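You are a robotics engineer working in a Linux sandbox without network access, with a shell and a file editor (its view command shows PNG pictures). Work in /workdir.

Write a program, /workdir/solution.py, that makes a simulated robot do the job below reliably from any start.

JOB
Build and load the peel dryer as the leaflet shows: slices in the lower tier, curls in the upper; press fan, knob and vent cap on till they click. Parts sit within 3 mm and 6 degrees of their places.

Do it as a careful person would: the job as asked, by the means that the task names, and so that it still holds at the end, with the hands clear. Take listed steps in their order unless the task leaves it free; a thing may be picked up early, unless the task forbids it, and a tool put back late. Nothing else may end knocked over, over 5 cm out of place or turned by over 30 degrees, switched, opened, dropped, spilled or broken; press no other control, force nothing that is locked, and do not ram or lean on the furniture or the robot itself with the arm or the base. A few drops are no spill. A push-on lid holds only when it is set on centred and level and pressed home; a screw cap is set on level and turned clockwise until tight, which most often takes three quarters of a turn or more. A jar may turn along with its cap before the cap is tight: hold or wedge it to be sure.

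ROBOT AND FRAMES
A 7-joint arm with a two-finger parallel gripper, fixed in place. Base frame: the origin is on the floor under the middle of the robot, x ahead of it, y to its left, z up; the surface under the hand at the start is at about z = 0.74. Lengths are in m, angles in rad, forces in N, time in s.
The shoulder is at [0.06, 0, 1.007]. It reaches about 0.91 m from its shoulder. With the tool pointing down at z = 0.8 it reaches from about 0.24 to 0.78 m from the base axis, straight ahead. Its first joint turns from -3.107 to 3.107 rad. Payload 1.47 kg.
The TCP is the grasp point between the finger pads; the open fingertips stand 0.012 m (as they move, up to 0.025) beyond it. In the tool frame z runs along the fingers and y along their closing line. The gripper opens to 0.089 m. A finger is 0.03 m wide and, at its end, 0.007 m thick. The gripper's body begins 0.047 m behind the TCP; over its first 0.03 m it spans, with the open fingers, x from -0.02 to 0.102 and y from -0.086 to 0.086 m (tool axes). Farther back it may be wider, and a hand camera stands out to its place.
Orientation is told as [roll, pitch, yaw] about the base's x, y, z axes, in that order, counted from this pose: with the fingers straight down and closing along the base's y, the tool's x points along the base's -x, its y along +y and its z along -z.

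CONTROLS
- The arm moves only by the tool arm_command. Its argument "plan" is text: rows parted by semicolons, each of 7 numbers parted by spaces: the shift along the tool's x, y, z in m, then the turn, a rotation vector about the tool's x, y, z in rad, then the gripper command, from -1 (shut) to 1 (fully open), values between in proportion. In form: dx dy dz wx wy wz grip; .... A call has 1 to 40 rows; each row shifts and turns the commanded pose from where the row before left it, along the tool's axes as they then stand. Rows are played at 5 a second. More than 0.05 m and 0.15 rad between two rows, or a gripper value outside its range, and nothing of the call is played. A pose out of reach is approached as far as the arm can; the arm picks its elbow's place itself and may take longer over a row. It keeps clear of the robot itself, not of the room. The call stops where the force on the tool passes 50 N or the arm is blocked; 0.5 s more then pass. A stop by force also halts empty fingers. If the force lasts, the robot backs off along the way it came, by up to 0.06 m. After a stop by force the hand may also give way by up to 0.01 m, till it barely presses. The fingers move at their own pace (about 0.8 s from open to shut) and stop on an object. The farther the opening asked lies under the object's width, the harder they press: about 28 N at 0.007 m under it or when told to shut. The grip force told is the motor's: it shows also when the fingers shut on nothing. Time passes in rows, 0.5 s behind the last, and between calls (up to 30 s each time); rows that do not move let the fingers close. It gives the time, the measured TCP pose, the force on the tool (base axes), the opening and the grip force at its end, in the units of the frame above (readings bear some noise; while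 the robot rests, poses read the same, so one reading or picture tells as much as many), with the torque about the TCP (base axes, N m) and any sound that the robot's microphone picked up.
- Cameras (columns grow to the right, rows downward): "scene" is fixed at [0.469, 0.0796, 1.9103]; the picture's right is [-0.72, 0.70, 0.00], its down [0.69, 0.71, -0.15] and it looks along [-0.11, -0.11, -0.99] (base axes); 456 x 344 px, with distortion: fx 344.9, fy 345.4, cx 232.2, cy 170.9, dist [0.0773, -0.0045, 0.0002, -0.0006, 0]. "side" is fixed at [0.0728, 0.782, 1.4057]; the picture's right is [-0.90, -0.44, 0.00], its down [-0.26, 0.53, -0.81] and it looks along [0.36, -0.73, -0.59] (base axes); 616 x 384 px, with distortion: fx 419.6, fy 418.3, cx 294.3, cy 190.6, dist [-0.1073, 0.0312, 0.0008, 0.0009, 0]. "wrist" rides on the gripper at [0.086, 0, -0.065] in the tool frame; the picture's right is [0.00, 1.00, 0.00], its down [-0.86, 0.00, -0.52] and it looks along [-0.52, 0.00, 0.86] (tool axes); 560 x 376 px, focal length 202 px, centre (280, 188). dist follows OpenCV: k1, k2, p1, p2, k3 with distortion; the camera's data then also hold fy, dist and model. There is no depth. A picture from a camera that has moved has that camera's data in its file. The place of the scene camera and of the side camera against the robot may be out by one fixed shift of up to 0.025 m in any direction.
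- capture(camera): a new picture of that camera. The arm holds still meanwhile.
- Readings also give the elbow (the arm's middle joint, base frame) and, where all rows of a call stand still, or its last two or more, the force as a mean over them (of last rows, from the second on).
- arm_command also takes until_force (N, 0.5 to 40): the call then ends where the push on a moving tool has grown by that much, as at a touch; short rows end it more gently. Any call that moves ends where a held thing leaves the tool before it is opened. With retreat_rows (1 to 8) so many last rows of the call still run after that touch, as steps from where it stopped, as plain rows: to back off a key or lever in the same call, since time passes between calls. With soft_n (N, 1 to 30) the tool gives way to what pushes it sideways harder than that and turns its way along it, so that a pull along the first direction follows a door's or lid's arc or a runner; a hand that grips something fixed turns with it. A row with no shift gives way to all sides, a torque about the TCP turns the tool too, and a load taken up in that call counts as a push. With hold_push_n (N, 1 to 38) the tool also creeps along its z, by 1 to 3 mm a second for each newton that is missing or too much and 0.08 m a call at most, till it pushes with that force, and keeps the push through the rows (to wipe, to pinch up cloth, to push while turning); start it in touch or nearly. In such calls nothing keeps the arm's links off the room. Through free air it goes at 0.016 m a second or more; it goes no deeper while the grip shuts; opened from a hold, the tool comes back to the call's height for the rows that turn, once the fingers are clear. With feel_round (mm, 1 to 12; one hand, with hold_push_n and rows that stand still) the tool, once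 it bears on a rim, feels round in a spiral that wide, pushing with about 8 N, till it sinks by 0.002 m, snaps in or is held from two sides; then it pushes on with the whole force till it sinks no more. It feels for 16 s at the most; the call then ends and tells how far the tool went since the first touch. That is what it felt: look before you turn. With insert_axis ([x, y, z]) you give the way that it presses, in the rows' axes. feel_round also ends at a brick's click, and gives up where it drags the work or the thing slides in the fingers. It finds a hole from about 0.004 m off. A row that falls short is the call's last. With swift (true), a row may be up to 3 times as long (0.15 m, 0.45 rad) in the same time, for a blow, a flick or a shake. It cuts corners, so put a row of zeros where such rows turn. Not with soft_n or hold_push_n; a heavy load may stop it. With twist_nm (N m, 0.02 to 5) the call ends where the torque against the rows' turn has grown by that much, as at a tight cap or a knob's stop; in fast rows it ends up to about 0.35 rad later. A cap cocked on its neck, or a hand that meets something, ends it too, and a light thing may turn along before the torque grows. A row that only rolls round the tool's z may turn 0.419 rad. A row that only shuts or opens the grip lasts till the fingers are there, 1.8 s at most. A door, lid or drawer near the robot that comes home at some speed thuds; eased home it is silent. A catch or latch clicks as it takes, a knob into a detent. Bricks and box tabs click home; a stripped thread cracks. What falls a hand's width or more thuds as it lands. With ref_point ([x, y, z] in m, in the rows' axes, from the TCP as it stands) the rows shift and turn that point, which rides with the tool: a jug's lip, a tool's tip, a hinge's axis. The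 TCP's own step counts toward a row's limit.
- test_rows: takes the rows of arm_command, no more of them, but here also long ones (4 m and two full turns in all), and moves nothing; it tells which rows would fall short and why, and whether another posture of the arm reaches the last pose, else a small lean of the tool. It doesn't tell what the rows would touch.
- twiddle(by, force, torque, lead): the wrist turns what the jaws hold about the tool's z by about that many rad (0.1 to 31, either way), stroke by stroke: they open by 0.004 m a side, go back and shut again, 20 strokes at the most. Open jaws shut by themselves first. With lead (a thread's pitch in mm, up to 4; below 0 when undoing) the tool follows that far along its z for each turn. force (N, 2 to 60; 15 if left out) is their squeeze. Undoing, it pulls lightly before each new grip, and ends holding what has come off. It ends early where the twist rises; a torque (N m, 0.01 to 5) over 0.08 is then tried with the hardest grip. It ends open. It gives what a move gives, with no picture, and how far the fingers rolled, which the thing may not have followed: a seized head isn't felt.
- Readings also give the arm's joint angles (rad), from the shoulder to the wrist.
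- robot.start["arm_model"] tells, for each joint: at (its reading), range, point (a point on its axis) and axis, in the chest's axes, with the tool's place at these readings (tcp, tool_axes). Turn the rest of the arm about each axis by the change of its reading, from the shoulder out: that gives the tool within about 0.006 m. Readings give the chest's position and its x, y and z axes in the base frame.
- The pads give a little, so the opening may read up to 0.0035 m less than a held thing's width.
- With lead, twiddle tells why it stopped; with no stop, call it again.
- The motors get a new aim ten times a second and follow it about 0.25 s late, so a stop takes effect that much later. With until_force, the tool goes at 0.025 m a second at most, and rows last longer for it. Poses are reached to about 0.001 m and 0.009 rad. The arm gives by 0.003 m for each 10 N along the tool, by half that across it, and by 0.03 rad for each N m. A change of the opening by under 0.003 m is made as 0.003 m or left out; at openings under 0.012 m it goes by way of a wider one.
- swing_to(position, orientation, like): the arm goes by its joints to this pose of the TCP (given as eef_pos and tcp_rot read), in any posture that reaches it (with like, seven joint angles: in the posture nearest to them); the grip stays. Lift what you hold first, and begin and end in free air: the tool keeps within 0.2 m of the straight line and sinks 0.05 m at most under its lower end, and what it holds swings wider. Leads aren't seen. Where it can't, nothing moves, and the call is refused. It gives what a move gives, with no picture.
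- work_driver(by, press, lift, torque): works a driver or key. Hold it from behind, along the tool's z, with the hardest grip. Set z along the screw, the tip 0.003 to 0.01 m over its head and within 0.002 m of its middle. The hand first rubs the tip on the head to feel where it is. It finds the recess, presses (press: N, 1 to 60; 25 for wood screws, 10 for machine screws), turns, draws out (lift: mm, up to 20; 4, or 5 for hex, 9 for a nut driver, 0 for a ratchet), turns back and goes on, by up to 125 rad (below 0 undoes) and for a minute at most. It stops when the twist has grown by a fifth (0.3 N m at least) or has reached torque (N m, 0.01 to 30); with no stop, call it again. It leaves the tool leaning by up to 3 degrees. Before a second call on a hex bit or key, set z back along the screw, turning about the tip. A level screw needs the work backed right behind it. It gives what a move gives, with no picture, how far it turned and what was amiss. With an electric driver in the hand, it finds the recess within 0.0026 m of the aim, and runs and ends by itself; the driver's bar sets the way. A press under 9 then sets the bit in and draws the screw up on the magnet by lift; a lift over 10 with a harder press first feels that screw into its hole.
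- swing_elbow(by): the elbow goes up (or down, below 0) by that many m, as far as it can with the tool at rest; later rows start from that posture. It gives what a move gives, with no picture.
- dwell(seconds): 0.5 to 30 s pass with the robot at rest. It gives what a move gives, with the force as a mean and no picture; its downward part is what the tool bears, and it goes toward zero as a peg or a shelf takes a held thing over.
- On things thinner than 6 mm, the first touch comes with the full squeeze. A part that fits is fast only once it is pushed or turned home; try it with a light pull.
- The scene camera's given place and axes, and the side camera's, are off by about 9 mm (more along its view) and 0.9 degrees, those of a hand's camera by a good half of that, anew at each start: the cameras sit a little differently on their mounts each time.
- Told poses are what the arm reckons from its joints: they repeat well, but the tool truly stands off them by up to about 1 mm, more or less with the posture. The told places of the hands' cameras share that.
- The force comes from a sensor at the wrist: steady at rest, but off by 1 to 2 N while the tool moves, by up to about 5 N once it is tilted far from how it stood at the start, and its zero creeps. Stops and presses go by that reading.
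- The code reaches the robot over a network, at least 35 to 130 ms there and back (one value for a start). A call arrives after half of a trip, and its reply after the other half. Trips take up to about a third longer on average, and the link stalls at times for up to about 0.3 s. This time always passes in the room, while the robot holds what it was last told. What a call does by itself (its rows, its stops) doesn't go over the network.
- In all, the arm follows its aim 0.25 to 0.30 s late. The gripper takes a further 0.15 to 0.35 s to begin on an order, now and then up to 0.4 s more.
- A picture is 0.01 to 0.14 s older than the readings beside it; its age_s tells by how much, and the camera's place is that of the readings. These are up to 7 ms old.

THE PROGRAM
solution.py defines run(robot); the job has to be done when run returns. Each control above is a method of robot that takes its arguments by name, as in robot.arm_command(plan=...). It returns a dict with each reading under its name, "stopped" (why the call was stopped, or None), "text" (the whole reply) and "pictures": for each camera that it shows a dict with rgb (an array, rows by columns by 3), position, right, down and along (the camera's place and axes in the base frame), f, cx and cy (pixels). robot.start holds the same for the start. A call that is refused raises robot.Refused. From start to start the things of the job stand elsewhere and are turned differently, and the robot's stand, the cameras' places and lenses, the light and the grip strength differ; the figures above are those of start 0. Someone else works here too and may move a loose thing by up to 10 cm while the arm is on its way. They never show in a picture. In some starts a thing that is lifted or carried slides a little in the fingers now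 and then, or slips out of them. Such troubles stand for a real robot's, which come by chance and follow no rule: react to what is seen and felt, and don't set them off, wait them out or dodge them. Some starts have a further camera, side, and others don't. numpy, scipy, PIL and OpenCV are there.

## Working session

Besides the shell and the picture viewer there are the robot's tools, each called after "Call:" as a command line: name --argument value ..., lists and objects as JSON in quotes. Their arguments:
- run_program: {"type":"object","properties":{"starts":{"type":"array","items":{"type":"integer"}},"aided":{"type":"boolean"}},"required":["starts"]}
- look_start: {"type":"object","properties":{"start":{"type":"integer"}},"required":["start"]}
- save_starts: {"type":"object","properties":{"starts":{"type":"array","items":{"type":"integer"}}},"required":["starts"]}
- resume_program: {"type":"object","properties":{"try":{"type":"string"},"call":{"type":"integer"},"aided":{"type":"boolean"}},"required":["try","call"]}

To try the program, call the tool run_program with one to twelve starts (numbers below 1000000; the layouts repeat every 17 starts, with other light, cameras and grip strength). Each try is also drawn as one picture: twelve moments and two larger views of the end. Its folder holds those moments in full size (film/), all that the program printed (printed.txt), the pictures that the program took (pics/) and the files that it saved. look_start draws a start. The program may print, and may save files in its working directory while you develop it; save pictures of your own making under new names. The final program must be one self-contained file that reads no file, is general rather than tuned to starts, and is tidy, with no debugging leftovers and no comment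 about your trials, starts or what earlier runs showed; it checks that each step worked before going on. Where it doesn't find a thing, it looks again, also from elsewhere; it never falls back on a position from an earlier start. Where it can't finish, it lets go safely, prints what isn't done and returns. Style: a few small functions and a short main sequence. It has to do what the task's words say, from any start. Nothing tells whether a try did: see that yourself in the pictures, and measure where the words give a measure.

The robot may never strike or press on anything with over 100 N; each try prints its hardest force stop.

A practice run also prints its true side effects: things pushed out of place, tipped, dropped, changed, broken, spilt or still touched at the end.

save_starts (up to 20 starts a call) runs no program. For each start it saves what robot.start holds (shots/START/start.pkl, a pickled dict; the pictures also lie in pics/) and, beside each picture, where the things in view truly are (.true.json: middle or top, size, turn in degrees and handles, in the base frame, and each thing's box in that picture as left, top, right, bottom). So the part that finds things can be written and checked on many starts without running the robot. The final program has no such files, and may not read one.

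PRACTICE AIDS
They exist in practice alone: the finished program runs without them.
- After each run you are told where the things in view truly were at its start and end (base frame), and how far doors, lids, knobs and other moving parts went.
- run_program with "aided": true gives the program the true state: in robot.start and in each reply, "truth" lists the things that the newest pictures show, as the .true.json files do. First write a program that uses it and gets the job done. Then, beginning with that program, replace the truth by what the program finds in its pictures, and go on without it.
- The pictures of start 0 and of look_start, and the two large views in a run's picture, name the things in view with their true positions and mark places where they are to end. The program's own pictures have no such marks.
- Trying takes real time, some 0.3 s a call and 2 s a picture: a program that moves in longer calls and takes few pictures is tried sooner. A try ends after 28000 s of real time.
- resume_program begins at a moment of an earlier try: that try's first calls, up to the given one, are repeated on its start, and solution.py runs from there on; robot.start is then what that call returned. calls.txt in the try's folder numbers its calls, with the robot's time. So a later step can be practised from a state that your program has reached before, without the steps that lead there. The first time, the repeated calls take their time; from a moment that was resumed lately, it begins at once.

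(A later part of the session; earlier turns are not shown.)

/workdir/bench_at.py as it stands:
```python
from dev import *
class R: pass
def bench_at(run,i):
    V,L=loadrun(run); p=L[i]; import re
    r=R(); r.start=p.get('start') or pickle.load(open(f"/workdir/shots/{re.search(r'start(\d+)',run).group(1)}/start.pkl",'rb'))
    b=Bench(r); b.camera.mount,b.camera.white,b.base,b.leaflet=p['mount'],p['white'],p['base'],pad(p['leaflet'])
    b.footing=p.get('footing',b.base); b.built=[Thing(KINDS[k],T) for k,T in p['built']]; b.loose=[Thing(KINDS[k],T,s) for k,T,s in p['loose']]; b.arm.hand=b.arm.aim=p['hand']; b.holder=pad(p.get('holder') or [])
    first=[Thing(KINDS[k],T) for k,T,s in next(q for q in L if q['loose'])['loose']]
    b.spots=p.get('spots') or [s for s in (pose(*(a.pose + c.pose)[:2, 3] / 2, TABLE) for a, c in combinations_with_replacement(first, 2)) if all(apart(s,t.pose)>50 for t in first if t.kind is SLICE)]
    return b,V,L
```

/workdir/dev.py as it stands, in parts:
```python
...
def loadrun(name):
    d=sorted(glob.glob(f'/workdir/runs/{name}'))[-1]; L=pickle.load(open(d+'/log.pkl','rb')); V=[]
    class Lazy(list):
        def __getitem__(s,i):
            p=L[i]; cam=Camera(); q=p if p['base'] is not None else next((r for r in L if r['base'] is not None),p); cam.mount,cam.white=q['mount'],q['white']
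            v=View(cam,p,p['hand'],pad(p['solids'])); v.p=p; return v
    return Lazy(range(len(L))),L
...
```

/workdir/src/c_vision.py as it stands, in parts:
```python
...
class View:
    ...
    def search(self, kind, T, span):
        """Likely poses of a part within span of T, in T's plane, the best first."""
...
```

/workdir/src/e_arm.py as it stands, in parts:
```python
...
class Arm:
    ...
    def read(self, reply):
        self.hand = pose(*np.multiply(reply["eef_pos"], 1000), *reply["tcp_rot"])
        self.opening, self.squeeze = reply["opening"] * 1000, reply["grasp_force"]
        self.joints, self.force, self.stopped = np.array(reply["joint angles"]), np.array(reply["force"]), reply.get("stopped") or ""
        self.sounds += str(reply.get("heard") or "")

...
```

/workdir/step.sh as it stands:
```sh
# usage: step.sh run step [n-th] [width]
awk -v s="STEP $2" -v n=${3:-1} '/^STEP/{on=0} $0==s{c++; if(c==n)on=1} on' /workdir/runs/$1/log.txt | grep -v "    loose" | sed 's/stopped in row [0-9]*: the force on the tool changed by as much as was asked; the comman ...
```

```bash
cd /workdir && cat > x.py <<'E'
import glob,re
for d in sorted(glob.glob('runs/02[129]_*')+glob.glob('runs/03*')):
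    try: T=open(d+'/log.txt').read()
    except: continue
    for step in ('slice','curl'):
        m=re.search(r'STEP %s\n(.*?)(?=\nSTEP|\Z)'%step,T,re.S)
        if not m: continue
        for k,t in enumerate(m.group(1).split('  take call')[1:]):
            t=t.split('let_go')[0]
            ev=re.findall(r'grip ([\d.]+) -> ([\d.]+) ([\d.]+)|stopped in row (\d+): the held|held .* open ([\d.]+) ([\d.]+)|(seat_part call)',t)
            s=' '.join(f'[{a}>{b}@{c}]' if a else f'L{r}' if r else f'h{o}@{f}' if o else '|' for a,b,c,r,o,f,sp in ev[1:])
            if 'L' in s or s.count('[')>1 or any(float(c)>7 for a,b,c,*_ in ev if c): print(d[5:],step,k,s[:200])
E
python x.py; cat runs/023_start10/printed.txt | head -40 | cut -c1-160
```

```text
021_start1 slice 0 L3 [46.7>46.8@0.5] [53>53.2@0.1] L3 [45.7>55.7@0.0] [53>53.2@0.1] [44.7>45.1@1.9] [53>53.2@0.1] [43.7>43.1@4.9] | h43.1@5.2 h43.1@4.0
021_start1 slice 1 [46.7>47.9@2.1] [53>52.9@0.0] [45.7>47.3@3.5] | h47.3@3.1 h47.3@4.1
021_start1 slice 2 L3 [46.7>50.4@0.0] [53>53.2@0.0] [45.7>46.8@3.2] | h46.8@2.9 h46.8@3.0
021_start1 slice 3 L3 [46.7>45.6@0.2] [53>53.2@0.0] [45.7>47.3@3.5] | L16
021_start1 curl 0 [37.2>38.9@3.0] [43.5>43.1@0.1] [36.6>38.4@4.5] | h38.4@4.9 h38.4@4.7
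021_start1 curl 3 [37.2>38.4@2.6] [43.5>43.1@0.0] [36.4>38.1@4.4] | h38.1@4.6 h38.1@4.8
021_start10 slice 0 L3 [46.7>56.4@0.1] [53>52.8@0.1] [45.7>47.2@3.9] | h47.2@3.5 h47.2@3.4
021_start10 slice 1 [46.7>43.2@0.1] [53>53.2@0.1] [45.7>45.6@0.7] [53>52.8@0.1] [44.7>45.2@1.0] [53>53.2@0.0] L3 [43.7>53.6@0.0] [53>53.2@0.1] [42.7>43.6@2.2] [53>53.2@0.2]
021_start10 slice 2 L3 [46.7>44.4@20.5] |
021_start10 slice 4 [46.7>46.8@0.0] [53>52.8@0.0] [45.7>46.0@0.1] [53>52.8@0.0] [44.7>45.2@0.5] [53>53.2@0.1] L3 [43.7>45.2@0.0] [53>53.2@0.0] [42.7>42.8@0.6] [53>52.8@0.1]
021_start10 slice 5 [46.7>46.8@0.2] [53>52.8@0.1] L3 [45.7>47.2@1.4] [53>52.8@0.1] [44.7>45.2@0.6] [53>53.2@0.2] L3 [43.7>50.8@1.7] [53>53.2@0.0] [42.7>43.6@2.0] [53>53.2@0.1]
021_start10 slice 6 [46.7>47.2@0.1] [53>53.2@0.1] [45.7>46.0@0.0] [53>53.2@0.0] [44.7>45.2@0.2] [53>53.2@0.0] [43.7>44.0@0.2] [53>53.2@0.0] [42.7>43.2@0.1] [53>53.2@0.1]
021_start10 slice 7 [46.7>47.2@0.0] [53>53.2@0.0] [45.7>46.4@0.1] [53>53.2@0.1] [44.7>45.2@2.3] [53>52.8@0.2] [43.8>44.8@1.9] [53>53.6@0.0] [42.8>44.4@3.6] | h44.4@3.2 h44.4@3.5
021_start10 slice 8 [46.7>46.8@0.0] [53>52.8@0.0] [45.7>45.6@0.0] [53>52.8@0.0] [44.7>44.8@0.0] [53>52.8@0.1] [43.7>43.6@0.0] [53>52.8@0.1] [42.7>42.8@0.1] [53>52.8@0.1]
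021_start10 curl 0 [37.2>38.4@2.5] [43.5>43.2@0.0] [36.4>38.0@4.2] | h38.0@4.5 h38.0@4.0
021_start2 slice 0 [46.7>48.1@2.3] [53>52.7@0.2] [45.8>47.2@3.6] | h47.2@3.6 h47.2@3.6
021_start2 slice 1 [46.7>48.1@2.3] [53>52.7@0.1] [45.8>47.2@3.7] | h47.2@3.5 h47.2@4.0
021_start2 slice 2 [46.7>48.1@2.0] [53>52.7@0.1] [45.7>47.5@3.8] | h47.5@3.3 h47.5@3.2
021_start2 slice 3 [46.7>48.1@2.2] [53>52.7@0.1] [45.7>47.5@3.6] | h47.5@4.1 h47.5@3.4
021_start2 curl 2 [37.2>38.9@2.3] [43.5>43.2@0.0] [36.3>38.3@3.6] | h38.3@4.3 h38.3@3.8
021_start3 curl 3 [37.2>38.4@2.6] [43.5>43.2@0.1] [36.4>38.4@4.1] | h38.4@5.2 h38.4@4.5
021_start5 slice 0 [46.7>47.6@2.6] [53>52.4@0.2] [45.9>47.2@4.0] | h47.2@3.5 h47.2@3.9
021_start5 slice 1 [46.7>48.0@1.9] [53>52.8@0.1] [45.7>47.2@3.6] | h47.2@4.0 h47.2@3.3
021_start5 slice 2 [46.7>48.0@1.9] [53>52.8@0.1] [45.7>47.2@3.4] | h47.2@3.5 h47.2@3.8
021_start5 slice 3 [46.7>48.4@1.8] [53>52.8@0.0] [45.7>47.6@3.5] | h47.6@3.9 h47.6@3.8
021_start6 slice 0 [46.7>46.4@19.2] L1 |
021_start6 curl 1 [37.2>38.9@3.0] [43.5>43.7@0.0] [36.6>38.4@4.3] | h38.4@4.2 h38.4@4.0
021_start6 curl 3 [37.2>38.4@2.1] [43.5>43.2@0.1] [36.2>38.4@5.5] | h38.4@5.1 h38.4@4.8
021_start7 slice 0 [46.7>47.6@1.9] [53>53.6@0.0] [45.7>47.2@3.9] | h47.2@3.9 h47.2@3.5
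021_start7 slice 1 [46.7>47.6@2.1] [53>53.6@0.1] [45.7>47.2@3.4] | h47.2@3.0 h47.2@3.3
021_start7 slice 2 [46.7>48.0@2.7] [53>52.8@0.0] [46.0>47.6@3.9] | h47.6@3.8 h47.6@3.6
021_start7 slice 3 [46.7>48.0@2.3] [53>52.8@0.1] [45.8>47.6@4.0] | h47.6@3.8 h47.6@3.7
021_start9 slice 2 [46.7>47.2@2.6] [53>53.2@0.1] [45.9>46.8@2.9] [53>52.4@0.0] [45.3>45.2@4.7] | h45.2@4.8 h45.2@4.5
029_start104 slice 0 [47>48.3@3.0] | L7 [43.9>44.0@0.0]
029_start109 slice 0 L3 [47>48.3@3.7] | h48.3@3.2 h48.3@2.4
029_start111 curl 1 L3 [37.5>39.2@2.8] L3 [34.4>35.6@2.8] | L18 [31.3>31.1@0.1]
029_start111 curl 4 L3 [37.5>39.2@4.8] | h38.9@3.6 h38.9@3.7
030_start106 slice 0 L3 [47>56.1@0.9] [43.9>45.3@4.6] | h45.3@3.9 h45.3@4.5
030_start111 slice 0 L3 [47>53.5@1.5] [43.9>45.1@4.4] | L4 [40.8>40.0@0.2]
030_start111 slice 1 L3 [47>56.8@0.0] L3 [43.9>45.6@4.9] | h45.1@3.1 h45.1@3.4
030_start111 curl 2 [37.5>37.2@0.1] [34.4>35.3@3.9] | h35.3@4.1 h35.3@3.4
030_start112 slice 0 [47>46.0@22.8] [43.9>45.1@3.6] | h45.1@4.2 h45.1@3.9
030_start112 slice 2 L3 [47>49.1@4.8] | h48.3@3.0 h48.3@2.4
030_start113 slice 0 L3 [47>56.7@0.0] [43.9>45.3@4.6] | h45.3@4.6 h45.3@4.2
031_start122 curl 1 L3 [37.5>39.2@4.5] | h38.8@2.4 h38.8@3.2
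031_start122 curl 3 L3 [37.5>47.2@0.2] | h38.8@2.8 h38.8@3.0
031_start123 slice 0 L3 [47>46.8@0.0] [43.9>45.6@4.4] | h45.6@4.6 h45.6@4.5
031_start124 slice 3 L3 [47>47.6@0.2] L3 [43.9>52.0@1.0] L3 [40.8>44.4@1.6] | h41.6@1.3 h41.6@1.2
031_start125 slice 1 L3 [47>56.0@0.9] L3 [43.9>42.4@11.9] | h43.6@2.7 h43.6@3.1
031_start125 curl 1 L3 [37.5>38.8@5.0] | h38.8@3.6 h38.8@3.4
031_start125 curl 2 [37.5>38.8@2.4] | h38.8@2.5 h38.8@2.7 L14 [34.4>36.4@5.6]
031_start126 slice 0 L3 [47>56.8@0.0] [43.9>45.6@5.8] | h45.6@5.6 h45.6@6.2
031_start126 slice 1 L3 [47>56.8@0.0] [43.9>45.2@4.7] | h45.2@4.6 h45.2@5.0
031_start127 slice 0 L3 [47>50.8@1.7] | h47.9@1.8 h47.9@3.0
031_start128 slice 0 L3 [47>56.8@1.1] [43.9>44.4@3.6] | h44.4@4.1 h44.4@3.6
031_start128 slice 1 L3 [47>56.8@0.0] | [43.9>45.6@4.2] h45.6@3.9 h45.6@4.4
031_start128 slice 2 [47>45.6@21.4] [43.9>44.8@3.8] | h44.8@3.4 h44.8@4.0
031_start128 curl 1 L3 [37.5>38.8@2.7] | h38.4@2.5 h38.4@2.9
-266 120 11 -1.5 -0.9|48.0:2.1 -0.6|48.0:2.3 -0.9|48.0:2.3 -0.4|48.0:2.8 -1.1|47.6:2.8 -0.7|47.6:2.3 -0.2|47.6:2.2 -0.7|54.8:1.3!
-346 120 0 2.5 -0.6|47.6:2.6 -0.1|47.6:2.9 -0.6|47.6:2.1 -0.2|47.6:2.8 -1.0|47.6:2.3 -0.3|47.6:2.7 -0.6|47.2:3.8 -0.4|47.2:2.9
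-426 120 0 -1.5 -0.2|47.6:2.5 -0.7|56.4:0.0! -0.5|47.2:1.0 -0.6|47.2:0.8 -0.4|47.2:0.7 -0.1|46.8:1.6 -0.6|47.2:0.9 -0.4|47.2:0.7
```

```bash
cd /workdir && cat > x.py <<'E'
from bench_at import *
import re
V,L=loadrun('031_start125'); prev=None
for i,p in enumerate(L):
    g=lambda n:[tuple(np.round(np.multiply(t['centre'],1000)).astype(int).tolist()) for t in p['truth'] if t['name'].endswith(n) and 'centre' in t and t['centre'][2]>.81 and norm(np.subtract(t['centre'][:2],[.509,-.027]))<.06]
    s=(g('slice'),)
    if s!=prev and len(s[0])==4: print(i,p['held'] and p['held'][0],s,g('tier'))
    prev=s if len(s[0])==4 else prev
import collections
F=collections.defaultdict(list)
for d in sorted(glob.glob('runs/029_*')+glob.glob('runs/03*')):
    T=open(d+'/log.txt').read()
    for a in ('47','37.5'):
        F[a].append([float(f) for o,f in re.findall(r'(?<!\]\n)      grip %s -> ([\d.]+) ([\d.]+)'%a,T) if float(f)<7])
for a in F: print(a,[ (min(x),max(x)) for x in F[a] if x])
E
python x.py; sh step.sh 031_start125 tier 2 190 | grep -vE "pic|drift|grip plan"
```

```text
59 slice ([(479, 4, 816), (541, -58, 816), (541, 4, 816), (480, -58, 840)],) [(510, -27, 826)]
60 None ([(479, 4, 816), (541, -58, 816), (541, 4, 816), (479, -58, 816)],) [(510, -27, 826)]
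64 None ([(478, 3, 816), (541, -59, 816), (541, 2, 816), (479, -59, 816)],) [(509, -28, 826)]
74 tier ([(478, 3, 816), (541, -59, 816), (541, 3, 816), (480, -59, 816)],) [(510, -28, 860), (510, -28, 826)]
75 None ([(481, -1, 816), (545, -59, 816), (545, 3, 816), (483, -62, 816)],) [(510, -27, 860), (509, -27, 826)]
106 lid ([(481, -1, 816), (545, -59, 816), (544, 3, 816), (483, -62, 816)],) [(508, -28, 860), (509, -27, 826)]
47 [(0.0, 0.0), (0.3, 0.3), (0.1, 0.1), (0.0, 0.0), (0.1, 0.1), (0.0, 0.0), (0.1, 0.1), (0.0, 0.0), (0.0, 0.0), (0.1, 0.1), (0.1, 0.1), (0.0, 0.0), (0.1, 0.1), (0.1, 0.1), (0.1, 0.1), (0.1, 0.1), (0.1, 0.1), (0.0, 0.0), (0.0, 0.0), (0.1, 0.1), (0.1, 0.1), (0.1, 0.1), (0.1, 0.1), (0.0, 0.0), (0.0, 0.0), (0.1, 0.1), (0.0, 0.0), (0.1, 0.1), (0.1, 0.1), (0.0, 0.0), (0.0, 0.0), (0.0, 0.0), (0.1, 0.1), (0.1, 0.1), (0.1, 0.1)]
37.5 []
STEP tier
  take call 375
      grip 32 -> 31.6 0.0
      move (2.5,) 5N True left [-0.0,-0.5,-0.9] F [0.0,0.1,-0.4]
      grip 8 -> 16.0 22.7
  seat_part call 386
       stopped in row 5: the held thing left the tool; the commanded pose is now the measured one [0.1,-0.4,-1.0] [0.06,0.02,0.01]
      grip 4.9 -> 4.0 0.0
   !! seat_part the part slipped out of the fingers
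  recover call 391
  let_go call 391
      grip 25 -> 25.2 0.1
    hunt [520.4,104.4,865.9] [('tier',[522.4,138.1,747.6,-0.0,-0.0,-84.4],0.87)] TRUE [([523.0,139.0,768.0],0)]
  inspect 1 built; awry [] loose [] true []
  take call 409
      grip 32 -> 32.0 0.0
      move (2.5,) 5N True left [0.0,0.2,-0.6] F [-0.2,-0.2,-0.6]
      grip 8 -> 16.0 19.2
  seat_part call 420
    held [-0.0,-0.9,0.0] [0.8,0.5,0.0] 0.72 open 16.0 19.5 true [-0.5,-0.6,0.6]
    track tier [1.8,-0.7,0.7,-0.0,0.0,0.2] 0.5
      move (5,) 4N True left [-0.5,-0.1,0.4] F [0.0,-0.1,-1.4]
    held [-0.4,-0.5,0.0] [0.1,0.3,0.0] 0.72 open 16.0 20.0 true [-0.4,-2.0,-0.2]
    track tier [0.1,0.4,-0.4,-0.0,-0.0,0.5] 0.58
      move (1,) 12N True left [-0.2,0.9,0.2] F [0.1,-0.4,-1.5]
      move (1,) 12N True left [0.3,0.1,0.7] F [0.1,-0.1,-1.7]
      move (1,) 12N True left [-0.4,-0.8,-0.5] F [0.5,2.7,-1.5]
      move (1,) 12N True left [0.3,-0.5,0.6] F [0.2,1.2,-1.4]
      move (1,) 12N True left [0.8,0.5,0.5] F [0.0,-0.6,-1.4]
    held [0.3,0.9,-0.7] [-0.4,-0.6,-0.0] 0.71 open 16.0 19.5 true [0.5,-0.8,0.7]
       TOUCH [-0.2,-0.3,-0.7] [0.02,0.03,-0.01]
      move (0.6,) 3N False left [-0.4,-0.0,-4.0] F [-0.2,-0.3,-0.7]
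    held [0.3,-0.0,0.1] [-0.0,-0.0,-0.0] 0.67 open 16.0 19.5 true [0.0,0.0,-0.0]
    lower 0 True [1.1,-1.1,-0.0,-0.3,0.5,-0.1]
  let_go call 439
      grip 25 -> 25.2 0.0
  inspect 2 built; awry [] loose [] true [[-0.8,-2.4,-0.2]]
```

```bash
cd /workdir && wc -l src/*.py && cat src/a_geo.py src/b_kinds.py
```

```text
  179 src/a_geo.py
  178 src/b_kinds.py
  199 src/c_vision.py
   32 src/d_world.py
  132 src/e_arm.py
  204 src/f_bench.py
  434 src/g_job.py
 1358 total
"""Builds and loads the peel dryer, guided by the hand camera and by touch.

Lengths are in mm. A pose is a 4x4 matrix. The hand's frame has z up along the fingers, y along their closing
line and the camera on its -x side; a part's frame lies at the middle of its underside.
"""
from contextlib import suppress
from copy import copy
from dataclasses import dataclass, field
from functools import cache
from itertools import combinations_with_replacement, islice, product
from math import cos, sin

import cv2
import numpy as np
from numpy import pi, radians
from numpy.linalg import inv, norm
from scipy.ndimage import maximum_filter1d, minimum_filter1d
from scipy.optimize import least_squares
from scipy.spatial.transform import Rotation

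TABLE = 740.0
SHOULDER = np.array([60.0, 0.0])


class Trouble(Exception):
    """A step did not work."""


# ---------------------------------------------------------------- geometry

def pose(x=0.0, y=0.0, z=0.0, roll=0.0, pitch=0.0, yaw=0.0):
    a, b, c, d, e, f = cos(roll), sin(roll), cos(pitch), sin(pitch), cos(yaw), sin(yaw)
    return np.array([[e * c, e * d * b - f * a, e * d * a + f * b, x], [f * c, f * d * b + e * a, f * d * a - e * b, y],
                     [-d, c * b, c * a, z], [0, 0, 0, 1]])


def numbers(T):
    """The six arguments of pose() that give T."""
    return np.r_[T[:3, 3], Rotation.from_matrix(T[:3, :3]).as_euler("xyz")]


def apply(T, points):
    return np.asarray(points, float) @ T[:3, :3].T + T[:3, 3]


def bearing(T):
    return np.arctan2(T[1, 3] - SHOULDER[1], T[0, 3] - SHOULDER[0])


def angle(A, B):
    return np.arccos(np.clip(((A[:3, :3] * B[:3, :3]).sum() - 1) / 2, -1, 1))


def apart(A, B):
    return norm(A[:2, 3] - B[:2, 3])


def distance(A, B):
    return norm(A[:3, 3] - B[:3, 3])


def twist(A, B):
    """The shift and the rotation vector that lead from A to B, in A's axes."""
    change = inv(A) @ B
    return np.r_[change[:3, 3], Rotation.from_matrix(change[:3, :3]).as_rotvec()]


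def between(A, B, pace):
    """Poses on the straight way from A to B, at most pace mm apart, without A."""
    change, poses = twist(A, B), []
    count = int(max(distance(A, B) / pace, angle(A, B) / min(0.05, pace / 80))) + 1
    for k in range(1, count + 1):
        T = pose(*change[:3] * k / count)
        T[:3, :3] = Rotation.from_rotvec(change[3:] * k / count).as_matrix()
        poses.append(A @ T)
    return poses


def leaning(T, tilts, count):
    """T tilted about its point 10 mm up, by each of the tilts in count directions."""
    return [T @ pose(z=10, roll=tilt * np.cos(a), pitch=tilt * np.sin(a)) @ pose(z=-10)
            for tilt in tilts for a in np.arange(count) * 2 * pi / count]


def levelled(T):
    return pose(*apply(T, [0, 0, 10]), yaw=numbers(T)[5]) @ pose(z=-10)


def cheapest(options, extra):
    """Of (cost, choice) pairs, the one that is cheapest with the extra cost added."""
    best = (np.inf, None)
    for cost, choice in sorted(options, key=lambda option: option[0]):
        if cost >= best[0]:
            break
        best = min(best, (cost + extra(choice, best[0] - cost), choice), key=lambda option: option[0])
    return best


def line(a, b, count=16):
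    """Points along an edge, each followed by the edge's direction."""
    a, b = np.array(a, float), np.array(b, float)
    return np.c_[np.linspace(a, b, count + 2)[1:-1], np.tile((b - a) / norm(b - a), (count, 1))]


def frame(x, y, z):
    corners = [(x, y, z), (-x, y, z), (-x, -y, z), (x, -y, z)]
    return np.vstack([line(a, b, int(np.clip(norm(np.subtract(a, b)) / 4, 7, 24)))
                      for a, b in zip(corners, corners[1:] + corners[:1])])


def circle(radius, z, count=40):
    a = np.arange(count) * 2 * pi / count
    return np.c_[radius * np.cos(a), radius * np.sin(a), z + 0 * a, -np.sin(a), np.cos(a), 0 * a]


def box(x0, x1, y0, y1, z0, z1):
    """A convex solid: eighteen rows of planes that are negative inside."""
    return np.tile(np.c_[np.vstack([np.eye(3), -np.eye(3)]), [-x1, -y1, -z1, x0, y0, z0]], (3, 1))


def drum(radius, z0, z1):
    return np.vstack([np.c_[circle(1, 0, 16)[:, :3], np.full(16, -radius)], [0, 0, 1, -z1], [0, 0, -1, z0]])


def walls(outer, inner, z0, z1):
    return [box(inner, outer, -outer, outer, z0, z1) @ pose(yaw=k * pi / 2) for k in range(4)]


def moved(solids, T):
    return list(np.reshape(solids, (-1, 18, 4)) @ inv(T))


def nearby(solids, points, margin):
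    """The solids that come within the margin of the box round the points."""
    solids, low, high = np.reshape(solids, (-1, 18, 4)), points.min(axis=0), points.max(axis=0)
    gaps = solids @ np.r_[(low + high) / 2, 1] - np.abs(solids[..., :3]) @ (high - low) / 2
    return solids[gaps.max(axis=1) < margin]


def clearance(points, solids, most=30):
    solids = nearby(solids, points, most).astype(np.float32)
    return (solids[..., :3] @ points.T.astype(np.float32) + solids[..., 3:]).max(axis=1).min(initial=most)


def hidden(points, eye, solids):
    """Which points the solids hide from the eye."""
    solids = nearby(solids, np.vstack([points, eye]), 0)
    here, there = solids[..., :3] @ points.T + solids[..., 3:] + 0.4, solids @ np.r_[eye, 1][:, None] + 0.4
    crossing = here / (here - there - 1e-9)
    return (np.where(there < here, crossing, 0).max(axis=1) < np.where(there >= here, crossing, 1).min(axis=1)).any(axis=0)


def fingertip(opening):
    """How far the fingertips stand beyond the grasp point."""
    return np.sqrt(55 ** 2 - (opening / 2 - 9) ** 2) - 30


def hand_solids(opening):
    """What hides things from the camera: the fingers and the gripper's body."""
    low, half = -fingertip(opening), opening / 2
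    finger = [box(-17, 17, half, half + 9, low - 2, 20), box(-17, 17, half, half + 16, low + 5, 45),
              box(-22, 22, half, half + 45, low + 42, 90)]
    return finger + moved(finger, pose(yaw=pi)) + [box(-48, 22, -86, 86, 47, 60)]


def shell(x0, x1, y0, y1, z0, z1, pitch):
    """Points on the faces of a box."""
    axes = [np.linspace(a, b, int((b - a) / pitch) + 2) for a, b in ((x0, x1), (y0, y1), (z0, z1))]
    points = np.array(list(product(*axes)))
    return points[((points == [x0, y0, z0]) | (points == [x1, y1, z1])).any(axis=1)]


@cache
def hand_points(opening):
    """Points on the fingers, the gripper's body and the wrist."""
    low, half = -fingertip(opening), opening / 2
    finger = np.vstack([shell(-15, 15, half, half + 7, low, low + 7, 3.5), shell(-15, 15, half, half + 13.3, low + 7, low + 38, 6),
                        shell(-19, 19, half + 8, half + 42, low + 38, 50, 12)])
    return np.vstack([finger, finger * [1, -1, 1], shell(-102, 20, -86, 86, 47, 77, 22), shell(-55, 55, -55, 55, 77, 280, 50)])
# ---------------------------------------------------------------- the parts

def green(r, g, b):
    return g > 1.15 * np.maximum(r, b)


def blue(r, g, b):
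    return (b > 1.4 * r) & (b > 1.15 * g)


def orange(r, g, b):
    return (b < 0.4 * r) & (g < 0.64 * r)


def amber(r, g, b):
    return (b < 0.6 * r) & (g > 0.62 * r) & (g < 0.88 * r) & (r > 0.6)


def yellow(r, g, b):
    return (b < 0.42 * r) & (g > 0.76 * r)


def grey(r, g, b):
    return np.minimum(np.minimum(r, g), b) > 0.7 * np.maximum(np.maximum(r, g), b)


def white(r, g, b):
    return grey(r, g, b) & (g > 0.6)


def dark(r, g, b):
    return grey(r, g, b) & (g < 0.6)


@dataclass(eq=False)
class Kind:
    """A part's looks and shape.

    rings: show only in its silhouette. fine: edges that show only from near by. outline: the level edge that is searched for.
    patch: points of its colour, of which this share must show it. period: the turn after which it looks the same, 0 if it is round.
    tilt: the least tilt that a fit can tell. upright: the part's own frame, if this is how it looks when it has fallen over.
    favour: what its edges count for against those of a plainer look.
    """
    name: str
    edges: list
    solids: list
    colour: object
    patch: np.ndarray
    rings: list = ()
    fine: list = ()
    outline: np.ndarray = None
    period: float = 0.0
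    count: int = 1
    share: float = 0.8
    tilt: float = 0.14
    upright: np.ndarray = field(default_factory=pose)
    favour: float = 1.0

    def __post_init__(self):
        self.outline = [*self.edges, *self.rings][0] if self.outline is None else self.outline
        self.edges, self.rings, self.fine = (np.vstack([np.zeros((0, 6)), *part]) for part in (self.edges, self.rings, self.fine))
        points = np.vstack([self.edges, self.rings])[:, :3]
        self.radius, self.bounds = norm(points[:, :2], axis=1).max(), np.vstack([points[::3], points[::3] * [1, 1, 0]])
        self.turns = [pose(yaw=yaw) for yaw in np.arange(0, 2 * pi - 0.01, self.period or pi / 12)]

    def fallen(self, upright, edges, patch, **more):
        """How the part looks in another attitude; the edges are given in its own frame."""
        rings, *edges = (np.c_[apply(upright, part[:, :3]), part[:, 3:] @ upright[:3, :3].T] for part in (self.rings, *edges))
        return Kind(f"fallen {self.name}", edges, moved(self.solids, upright), self.colour, patch, [rings], share=self.share, upright=upright, **more)

    def inverted(self, height, edges, patch):
        return self.fallen(pose(z=height, roll=pi), edges, patch, favour=1.12)

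    def lying(self, radius, middle, half, edges, period):
        return self.fallen(pose(-middle, 0, radius, pitch=pi / 2), edges, frame(half / 2, radius / 2, 1.8 * radius),
                           outline=frame(half, radius, radius), period=period)


BASE = Kind("base", [np.vstack([frame(70, 70, 72), frame(64, 64, 72)]), frame(58, 58, 20.6)],
            walls(70, 64, 0, 72) + walls(64, 58, 0, 48) + [box(-70, 70, -118, -70, 0, 26), box(70, 86, -29, 29, 0, 36)],
            grey, frame(67, 67, 72), period=pi / 2)
LEAFLET = Kind("leaflet", [line((0, -210, 5), (0, 210, 5), 80), line((0, -210, 5), (153, -210, 260), 40), line((0, 210, 5), (153, 210, 260), 40)],
               [np.vstack([box(0, 200, -210, 210, 0, 260)[1:], [-0.857, 0, 0.515, -2.6]])], white, line((12, -200, 5), (12, 200, 5), 40), period=pi)
FILTER = Kind("filter", [frame(4, 25, 54), *(line((x, y, 14), (x, y, 54), 6) for x in (4, -4) for y in (25, -25)),
                         *(line((-3.5, y, 0), (3.5, y, 0), 7) for y in (25, -25))],
              [box(-4, 4, -25, 25, 0, 54)], yellow, frame(1.5, 21, 54), period=pi)
KNOB = Kind("knob", [circle(12.5, 17)], [drum(13, 0, 17)], orange, np.vstack([circle(3, 17), circle(8, 17)]),
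            rings=[circle(12.5, 17), circle(13.6, 0.5)])
FAN = Kind("fan", [circle(29.2, 1.5), circle(8.9, 20.7, 20)], [drum(9, 0, 20.7), drum(28, 0, 1.5)], blue, circle(20, 2))
GUARD = Kind("guard", [frame(63, 63, 3), circle(9, 15.5, 20)], [box(-63, 63, -63, 63, 0, 3), drum(9, 3, 15.5)], dark,
             frame(60, 60, 3), fine=[circle(3.15, 2.7, 4) + [x, y, 0, 0, 0, 0] for x, y in product((-49.5, -31.5, -13.5, 13.5, 31.5, 49.5), repeat=2)],
             period=pi / 2, tilt=0.03)
TIER = Kind("tier", [np.vstack([frame(70, 70, 40), frame(64, 64, 40)]), circle(8, 30, 20), frame(70, 70, 6)],
            walls(70, 64, 6, 40) + [box(-64, 64, -64, 64, 0, 7), box(-60, 60, -1.5, 1.5, 7, 15), box(-1.5, 1.5, -60, 60, 7, 15), drum(8, 7, 30)],
            green, frame(67, 67, 40), period=pi / 2, count=2, tilt=0.03)
SLICE = Kind("slice", [circle(22.4, 8.2)], [drum(24.5, 0, 8)], amber, np.vstack([circle(8, 8), circle(16, 8)]),
             rings=[circle(24.3, 8), circle(24.3, 0)], count=4)
CURL = Kind("curl", [circle(14.6, 20.3)], [drum(20, 0, 20.3)], orange, circle(18.5, 16),
            rings=[circle(np.sqrt(20.1 ** 2 - (z - 10.3) ** 2), z) for z in np.linspace(0, 20.6, 5)], count=4, share=0.4, tilt=0.23)
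LID = Kind("lid", [frame(70, 70, 9.5), circle(16, 22), circle(12.4, 22)], [box(-70, 70, -70, 70, 0, 9.5), drum(16, 9, 22)], white,
           circle(14.2, 22), period=pi / 2, tilt=0.03)
CAP = Kind("cap", [], [drum(19, 9, 20), drum(11.5, 0, 9)], green, circle(14.5, 20), rings=[circle(19, 17.8), circle(19, 9)])
LOOSE = [FILTER, KNOB, FAN, GUARD, TIER, SLICE, CURL, LID, CAP]
SEATED = {SLICE: Kind("slice in the tier's shade", [circle(24, 8.2)], SLICE.solids, amber, SLICE.patch), CURL: CURL}
HOLDER = [box(-10, 10, -34, 34, 0, 14)]


@dataclass
class Grip:
    """How a part is gripped.

    width: across the grip. tips: height of the fingertips on the part. offsets, spins: the shifts and turns of the
    fingers that may be used. soft: whether it is food.
    """
    width: float
    tips: float
    offsets: tuple = (0,)
    spins: tuple = tuple(np.arange(24) * pi / 12)
    soft: bool = False


GRIPS = {FILTER: Grip(8, 45, spins=(pi / 2, -pi / 2)), KNOB: Grip(27, 5), FAN: Grip(18, 12), GUARD: Grip(18, 5), TIER: Grip(16, 17.5),
         SLICE: Grip(49, 1.5, (11, -11), soft=True), CURL: Grip(39.5, 6.5, (7, -7), soft=True), LID: Grip(32, 12), CAP: Grip(38, 11)}
FALLEN = {
    FILTER: {Kind("fallen filter", [frame(27, 25, 8), frame(27, 25, 0)], [box(-27, 27, -25, 25, 0, 8)], yellow, line((20, -18, 8), (20, 18, 8)),
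                  period=2 * pi, tilt=0.06, upright=pose(-27, 0, 4, pitch=pi / 2)): Grip(50, 2, (0, 17, -17), (0, pi))},
    KNOB: {KNOB.inverted(17, [circle(13.3, 0), circle(3.2, 0)], circle(8, 17)): Grip(27, 4),
           KNOB.lying(13.3, 8.5, 8.5, [circle(12.5, 17), circle(13.3, 0)], pi): Grip(27, 4, (0, 6, -6), (0, pi))},
    FAN: {FAN.inverted(20.7, [circle(29.2, 0), circle(3.2, 0, 20)], circle(15, 20.7)): Grip(58, 10)},
    CURL: {CURL.lying(20, 10.3, 10.3, [circle(16, 20.3), circle(16, 0.3)], pi): Grip(39.5, 6, (0, 4, -4), (0, pi), soft=True)},
    CAP: {CAP.inverted(20, [circle(19, 9), circle(11.5, 0)], circle(15.5, 11)): Grip(38, 2),
          CAP.lying(19, 13.5, 4.5, [circle(19, 9), circle(11.5, 0)], 2 * pi): Grip(38, 7, (0, 6, -6), (0, pi))}}
GRIPS.update(pair for forms in FALLEN.values() for pair in forms.items())


@dataclass
class Step:
    """Where a part goes.

    seats: places in the base's frame. entry: how far above its seat the part first meets the dryer.
    fall: how far above its seat it is let go. way: the stages by which it is rocked into its opening.
    top: where it is pressed home. clicks: whether it clicks then.
    """
    kind: Kind
    seats: list
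    entry: float
    fall: float = 0.0
    way: list = ()
    top: tuple = ()
    clicks: bool = False

    def __post_init__(self):
        self.soft, self.forms = GRIPS[self.kind].soft, (self.kind, *FALLEN.get(self.kind, ()))


def quarters(z):
    return [pose(x, y, z) for x in (31, -31) for y in (31, -31)]


def rocked(x, y, stages):
    """Poses that lead a part's corner (x, y) in first, from its shift (dx, dy, dz) and the part's tilt in degrees."""
    return [pose(x + dx, y + dy, dz, -radians(roll), radians(pitch)) @ pose(-x, -y) for dx, dy, dz, roll, pitch in stages]


INTO_POCKET = rocked(4, 25, [(-2, -3, 4, 5, 9), (-2, -3, -1.8, 5, 9), (0.8, -3, -2, 5, 9), (0.8, -3, -3, 5, 0),
                             (0.3, 0, -3, 5, 0), (0.3, 0, -3, 0, 0), (0.2, 0, -4.2, 0, 0)])
INTO_FRAME = rocked(63, 63, [(-3, -3, 5, 4, 4), (-3, -3, -3, 4, 4), (1.3, 1.3, -3, 4, 4), (1.2, 1.2, -3.6, 0, 0), (-0.4, -0.4, -4.2, 0, 0)])

STEPS = [Step(FILTER, [pose(78.7, 0, 6)], 32, fall=22, way=INTO_POCKET, top=(9.6, 0, 54)),
         Step(KNOB, [pose(38, -97, 27)], 9, top=(0, 0, 17), clicks=True),
         Step(FAN, [pose(z=24.5)], 9.5, top=(0, 0, 21), clicks=True),
         Step(GUARD, [pose(z=48)], 24, way=INTO_FRAME),
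         Step(TIER, [pose(z=66)], 6, way=INTO_FRAME),
         Step(SLICE, quarters(73), 9, fall=8),
         Step(TIER, [pose(z=100)], 6, way=INTO_FRAME),
         Step(CURL, quarters(107), 8, fall=3),
         Step(LID, [pose(z=134)], 6, way=INTO_FRAME),
         Step(CAP, [pose(z=148)], 8, top=(0, 0, 20), clicks=True)]
```

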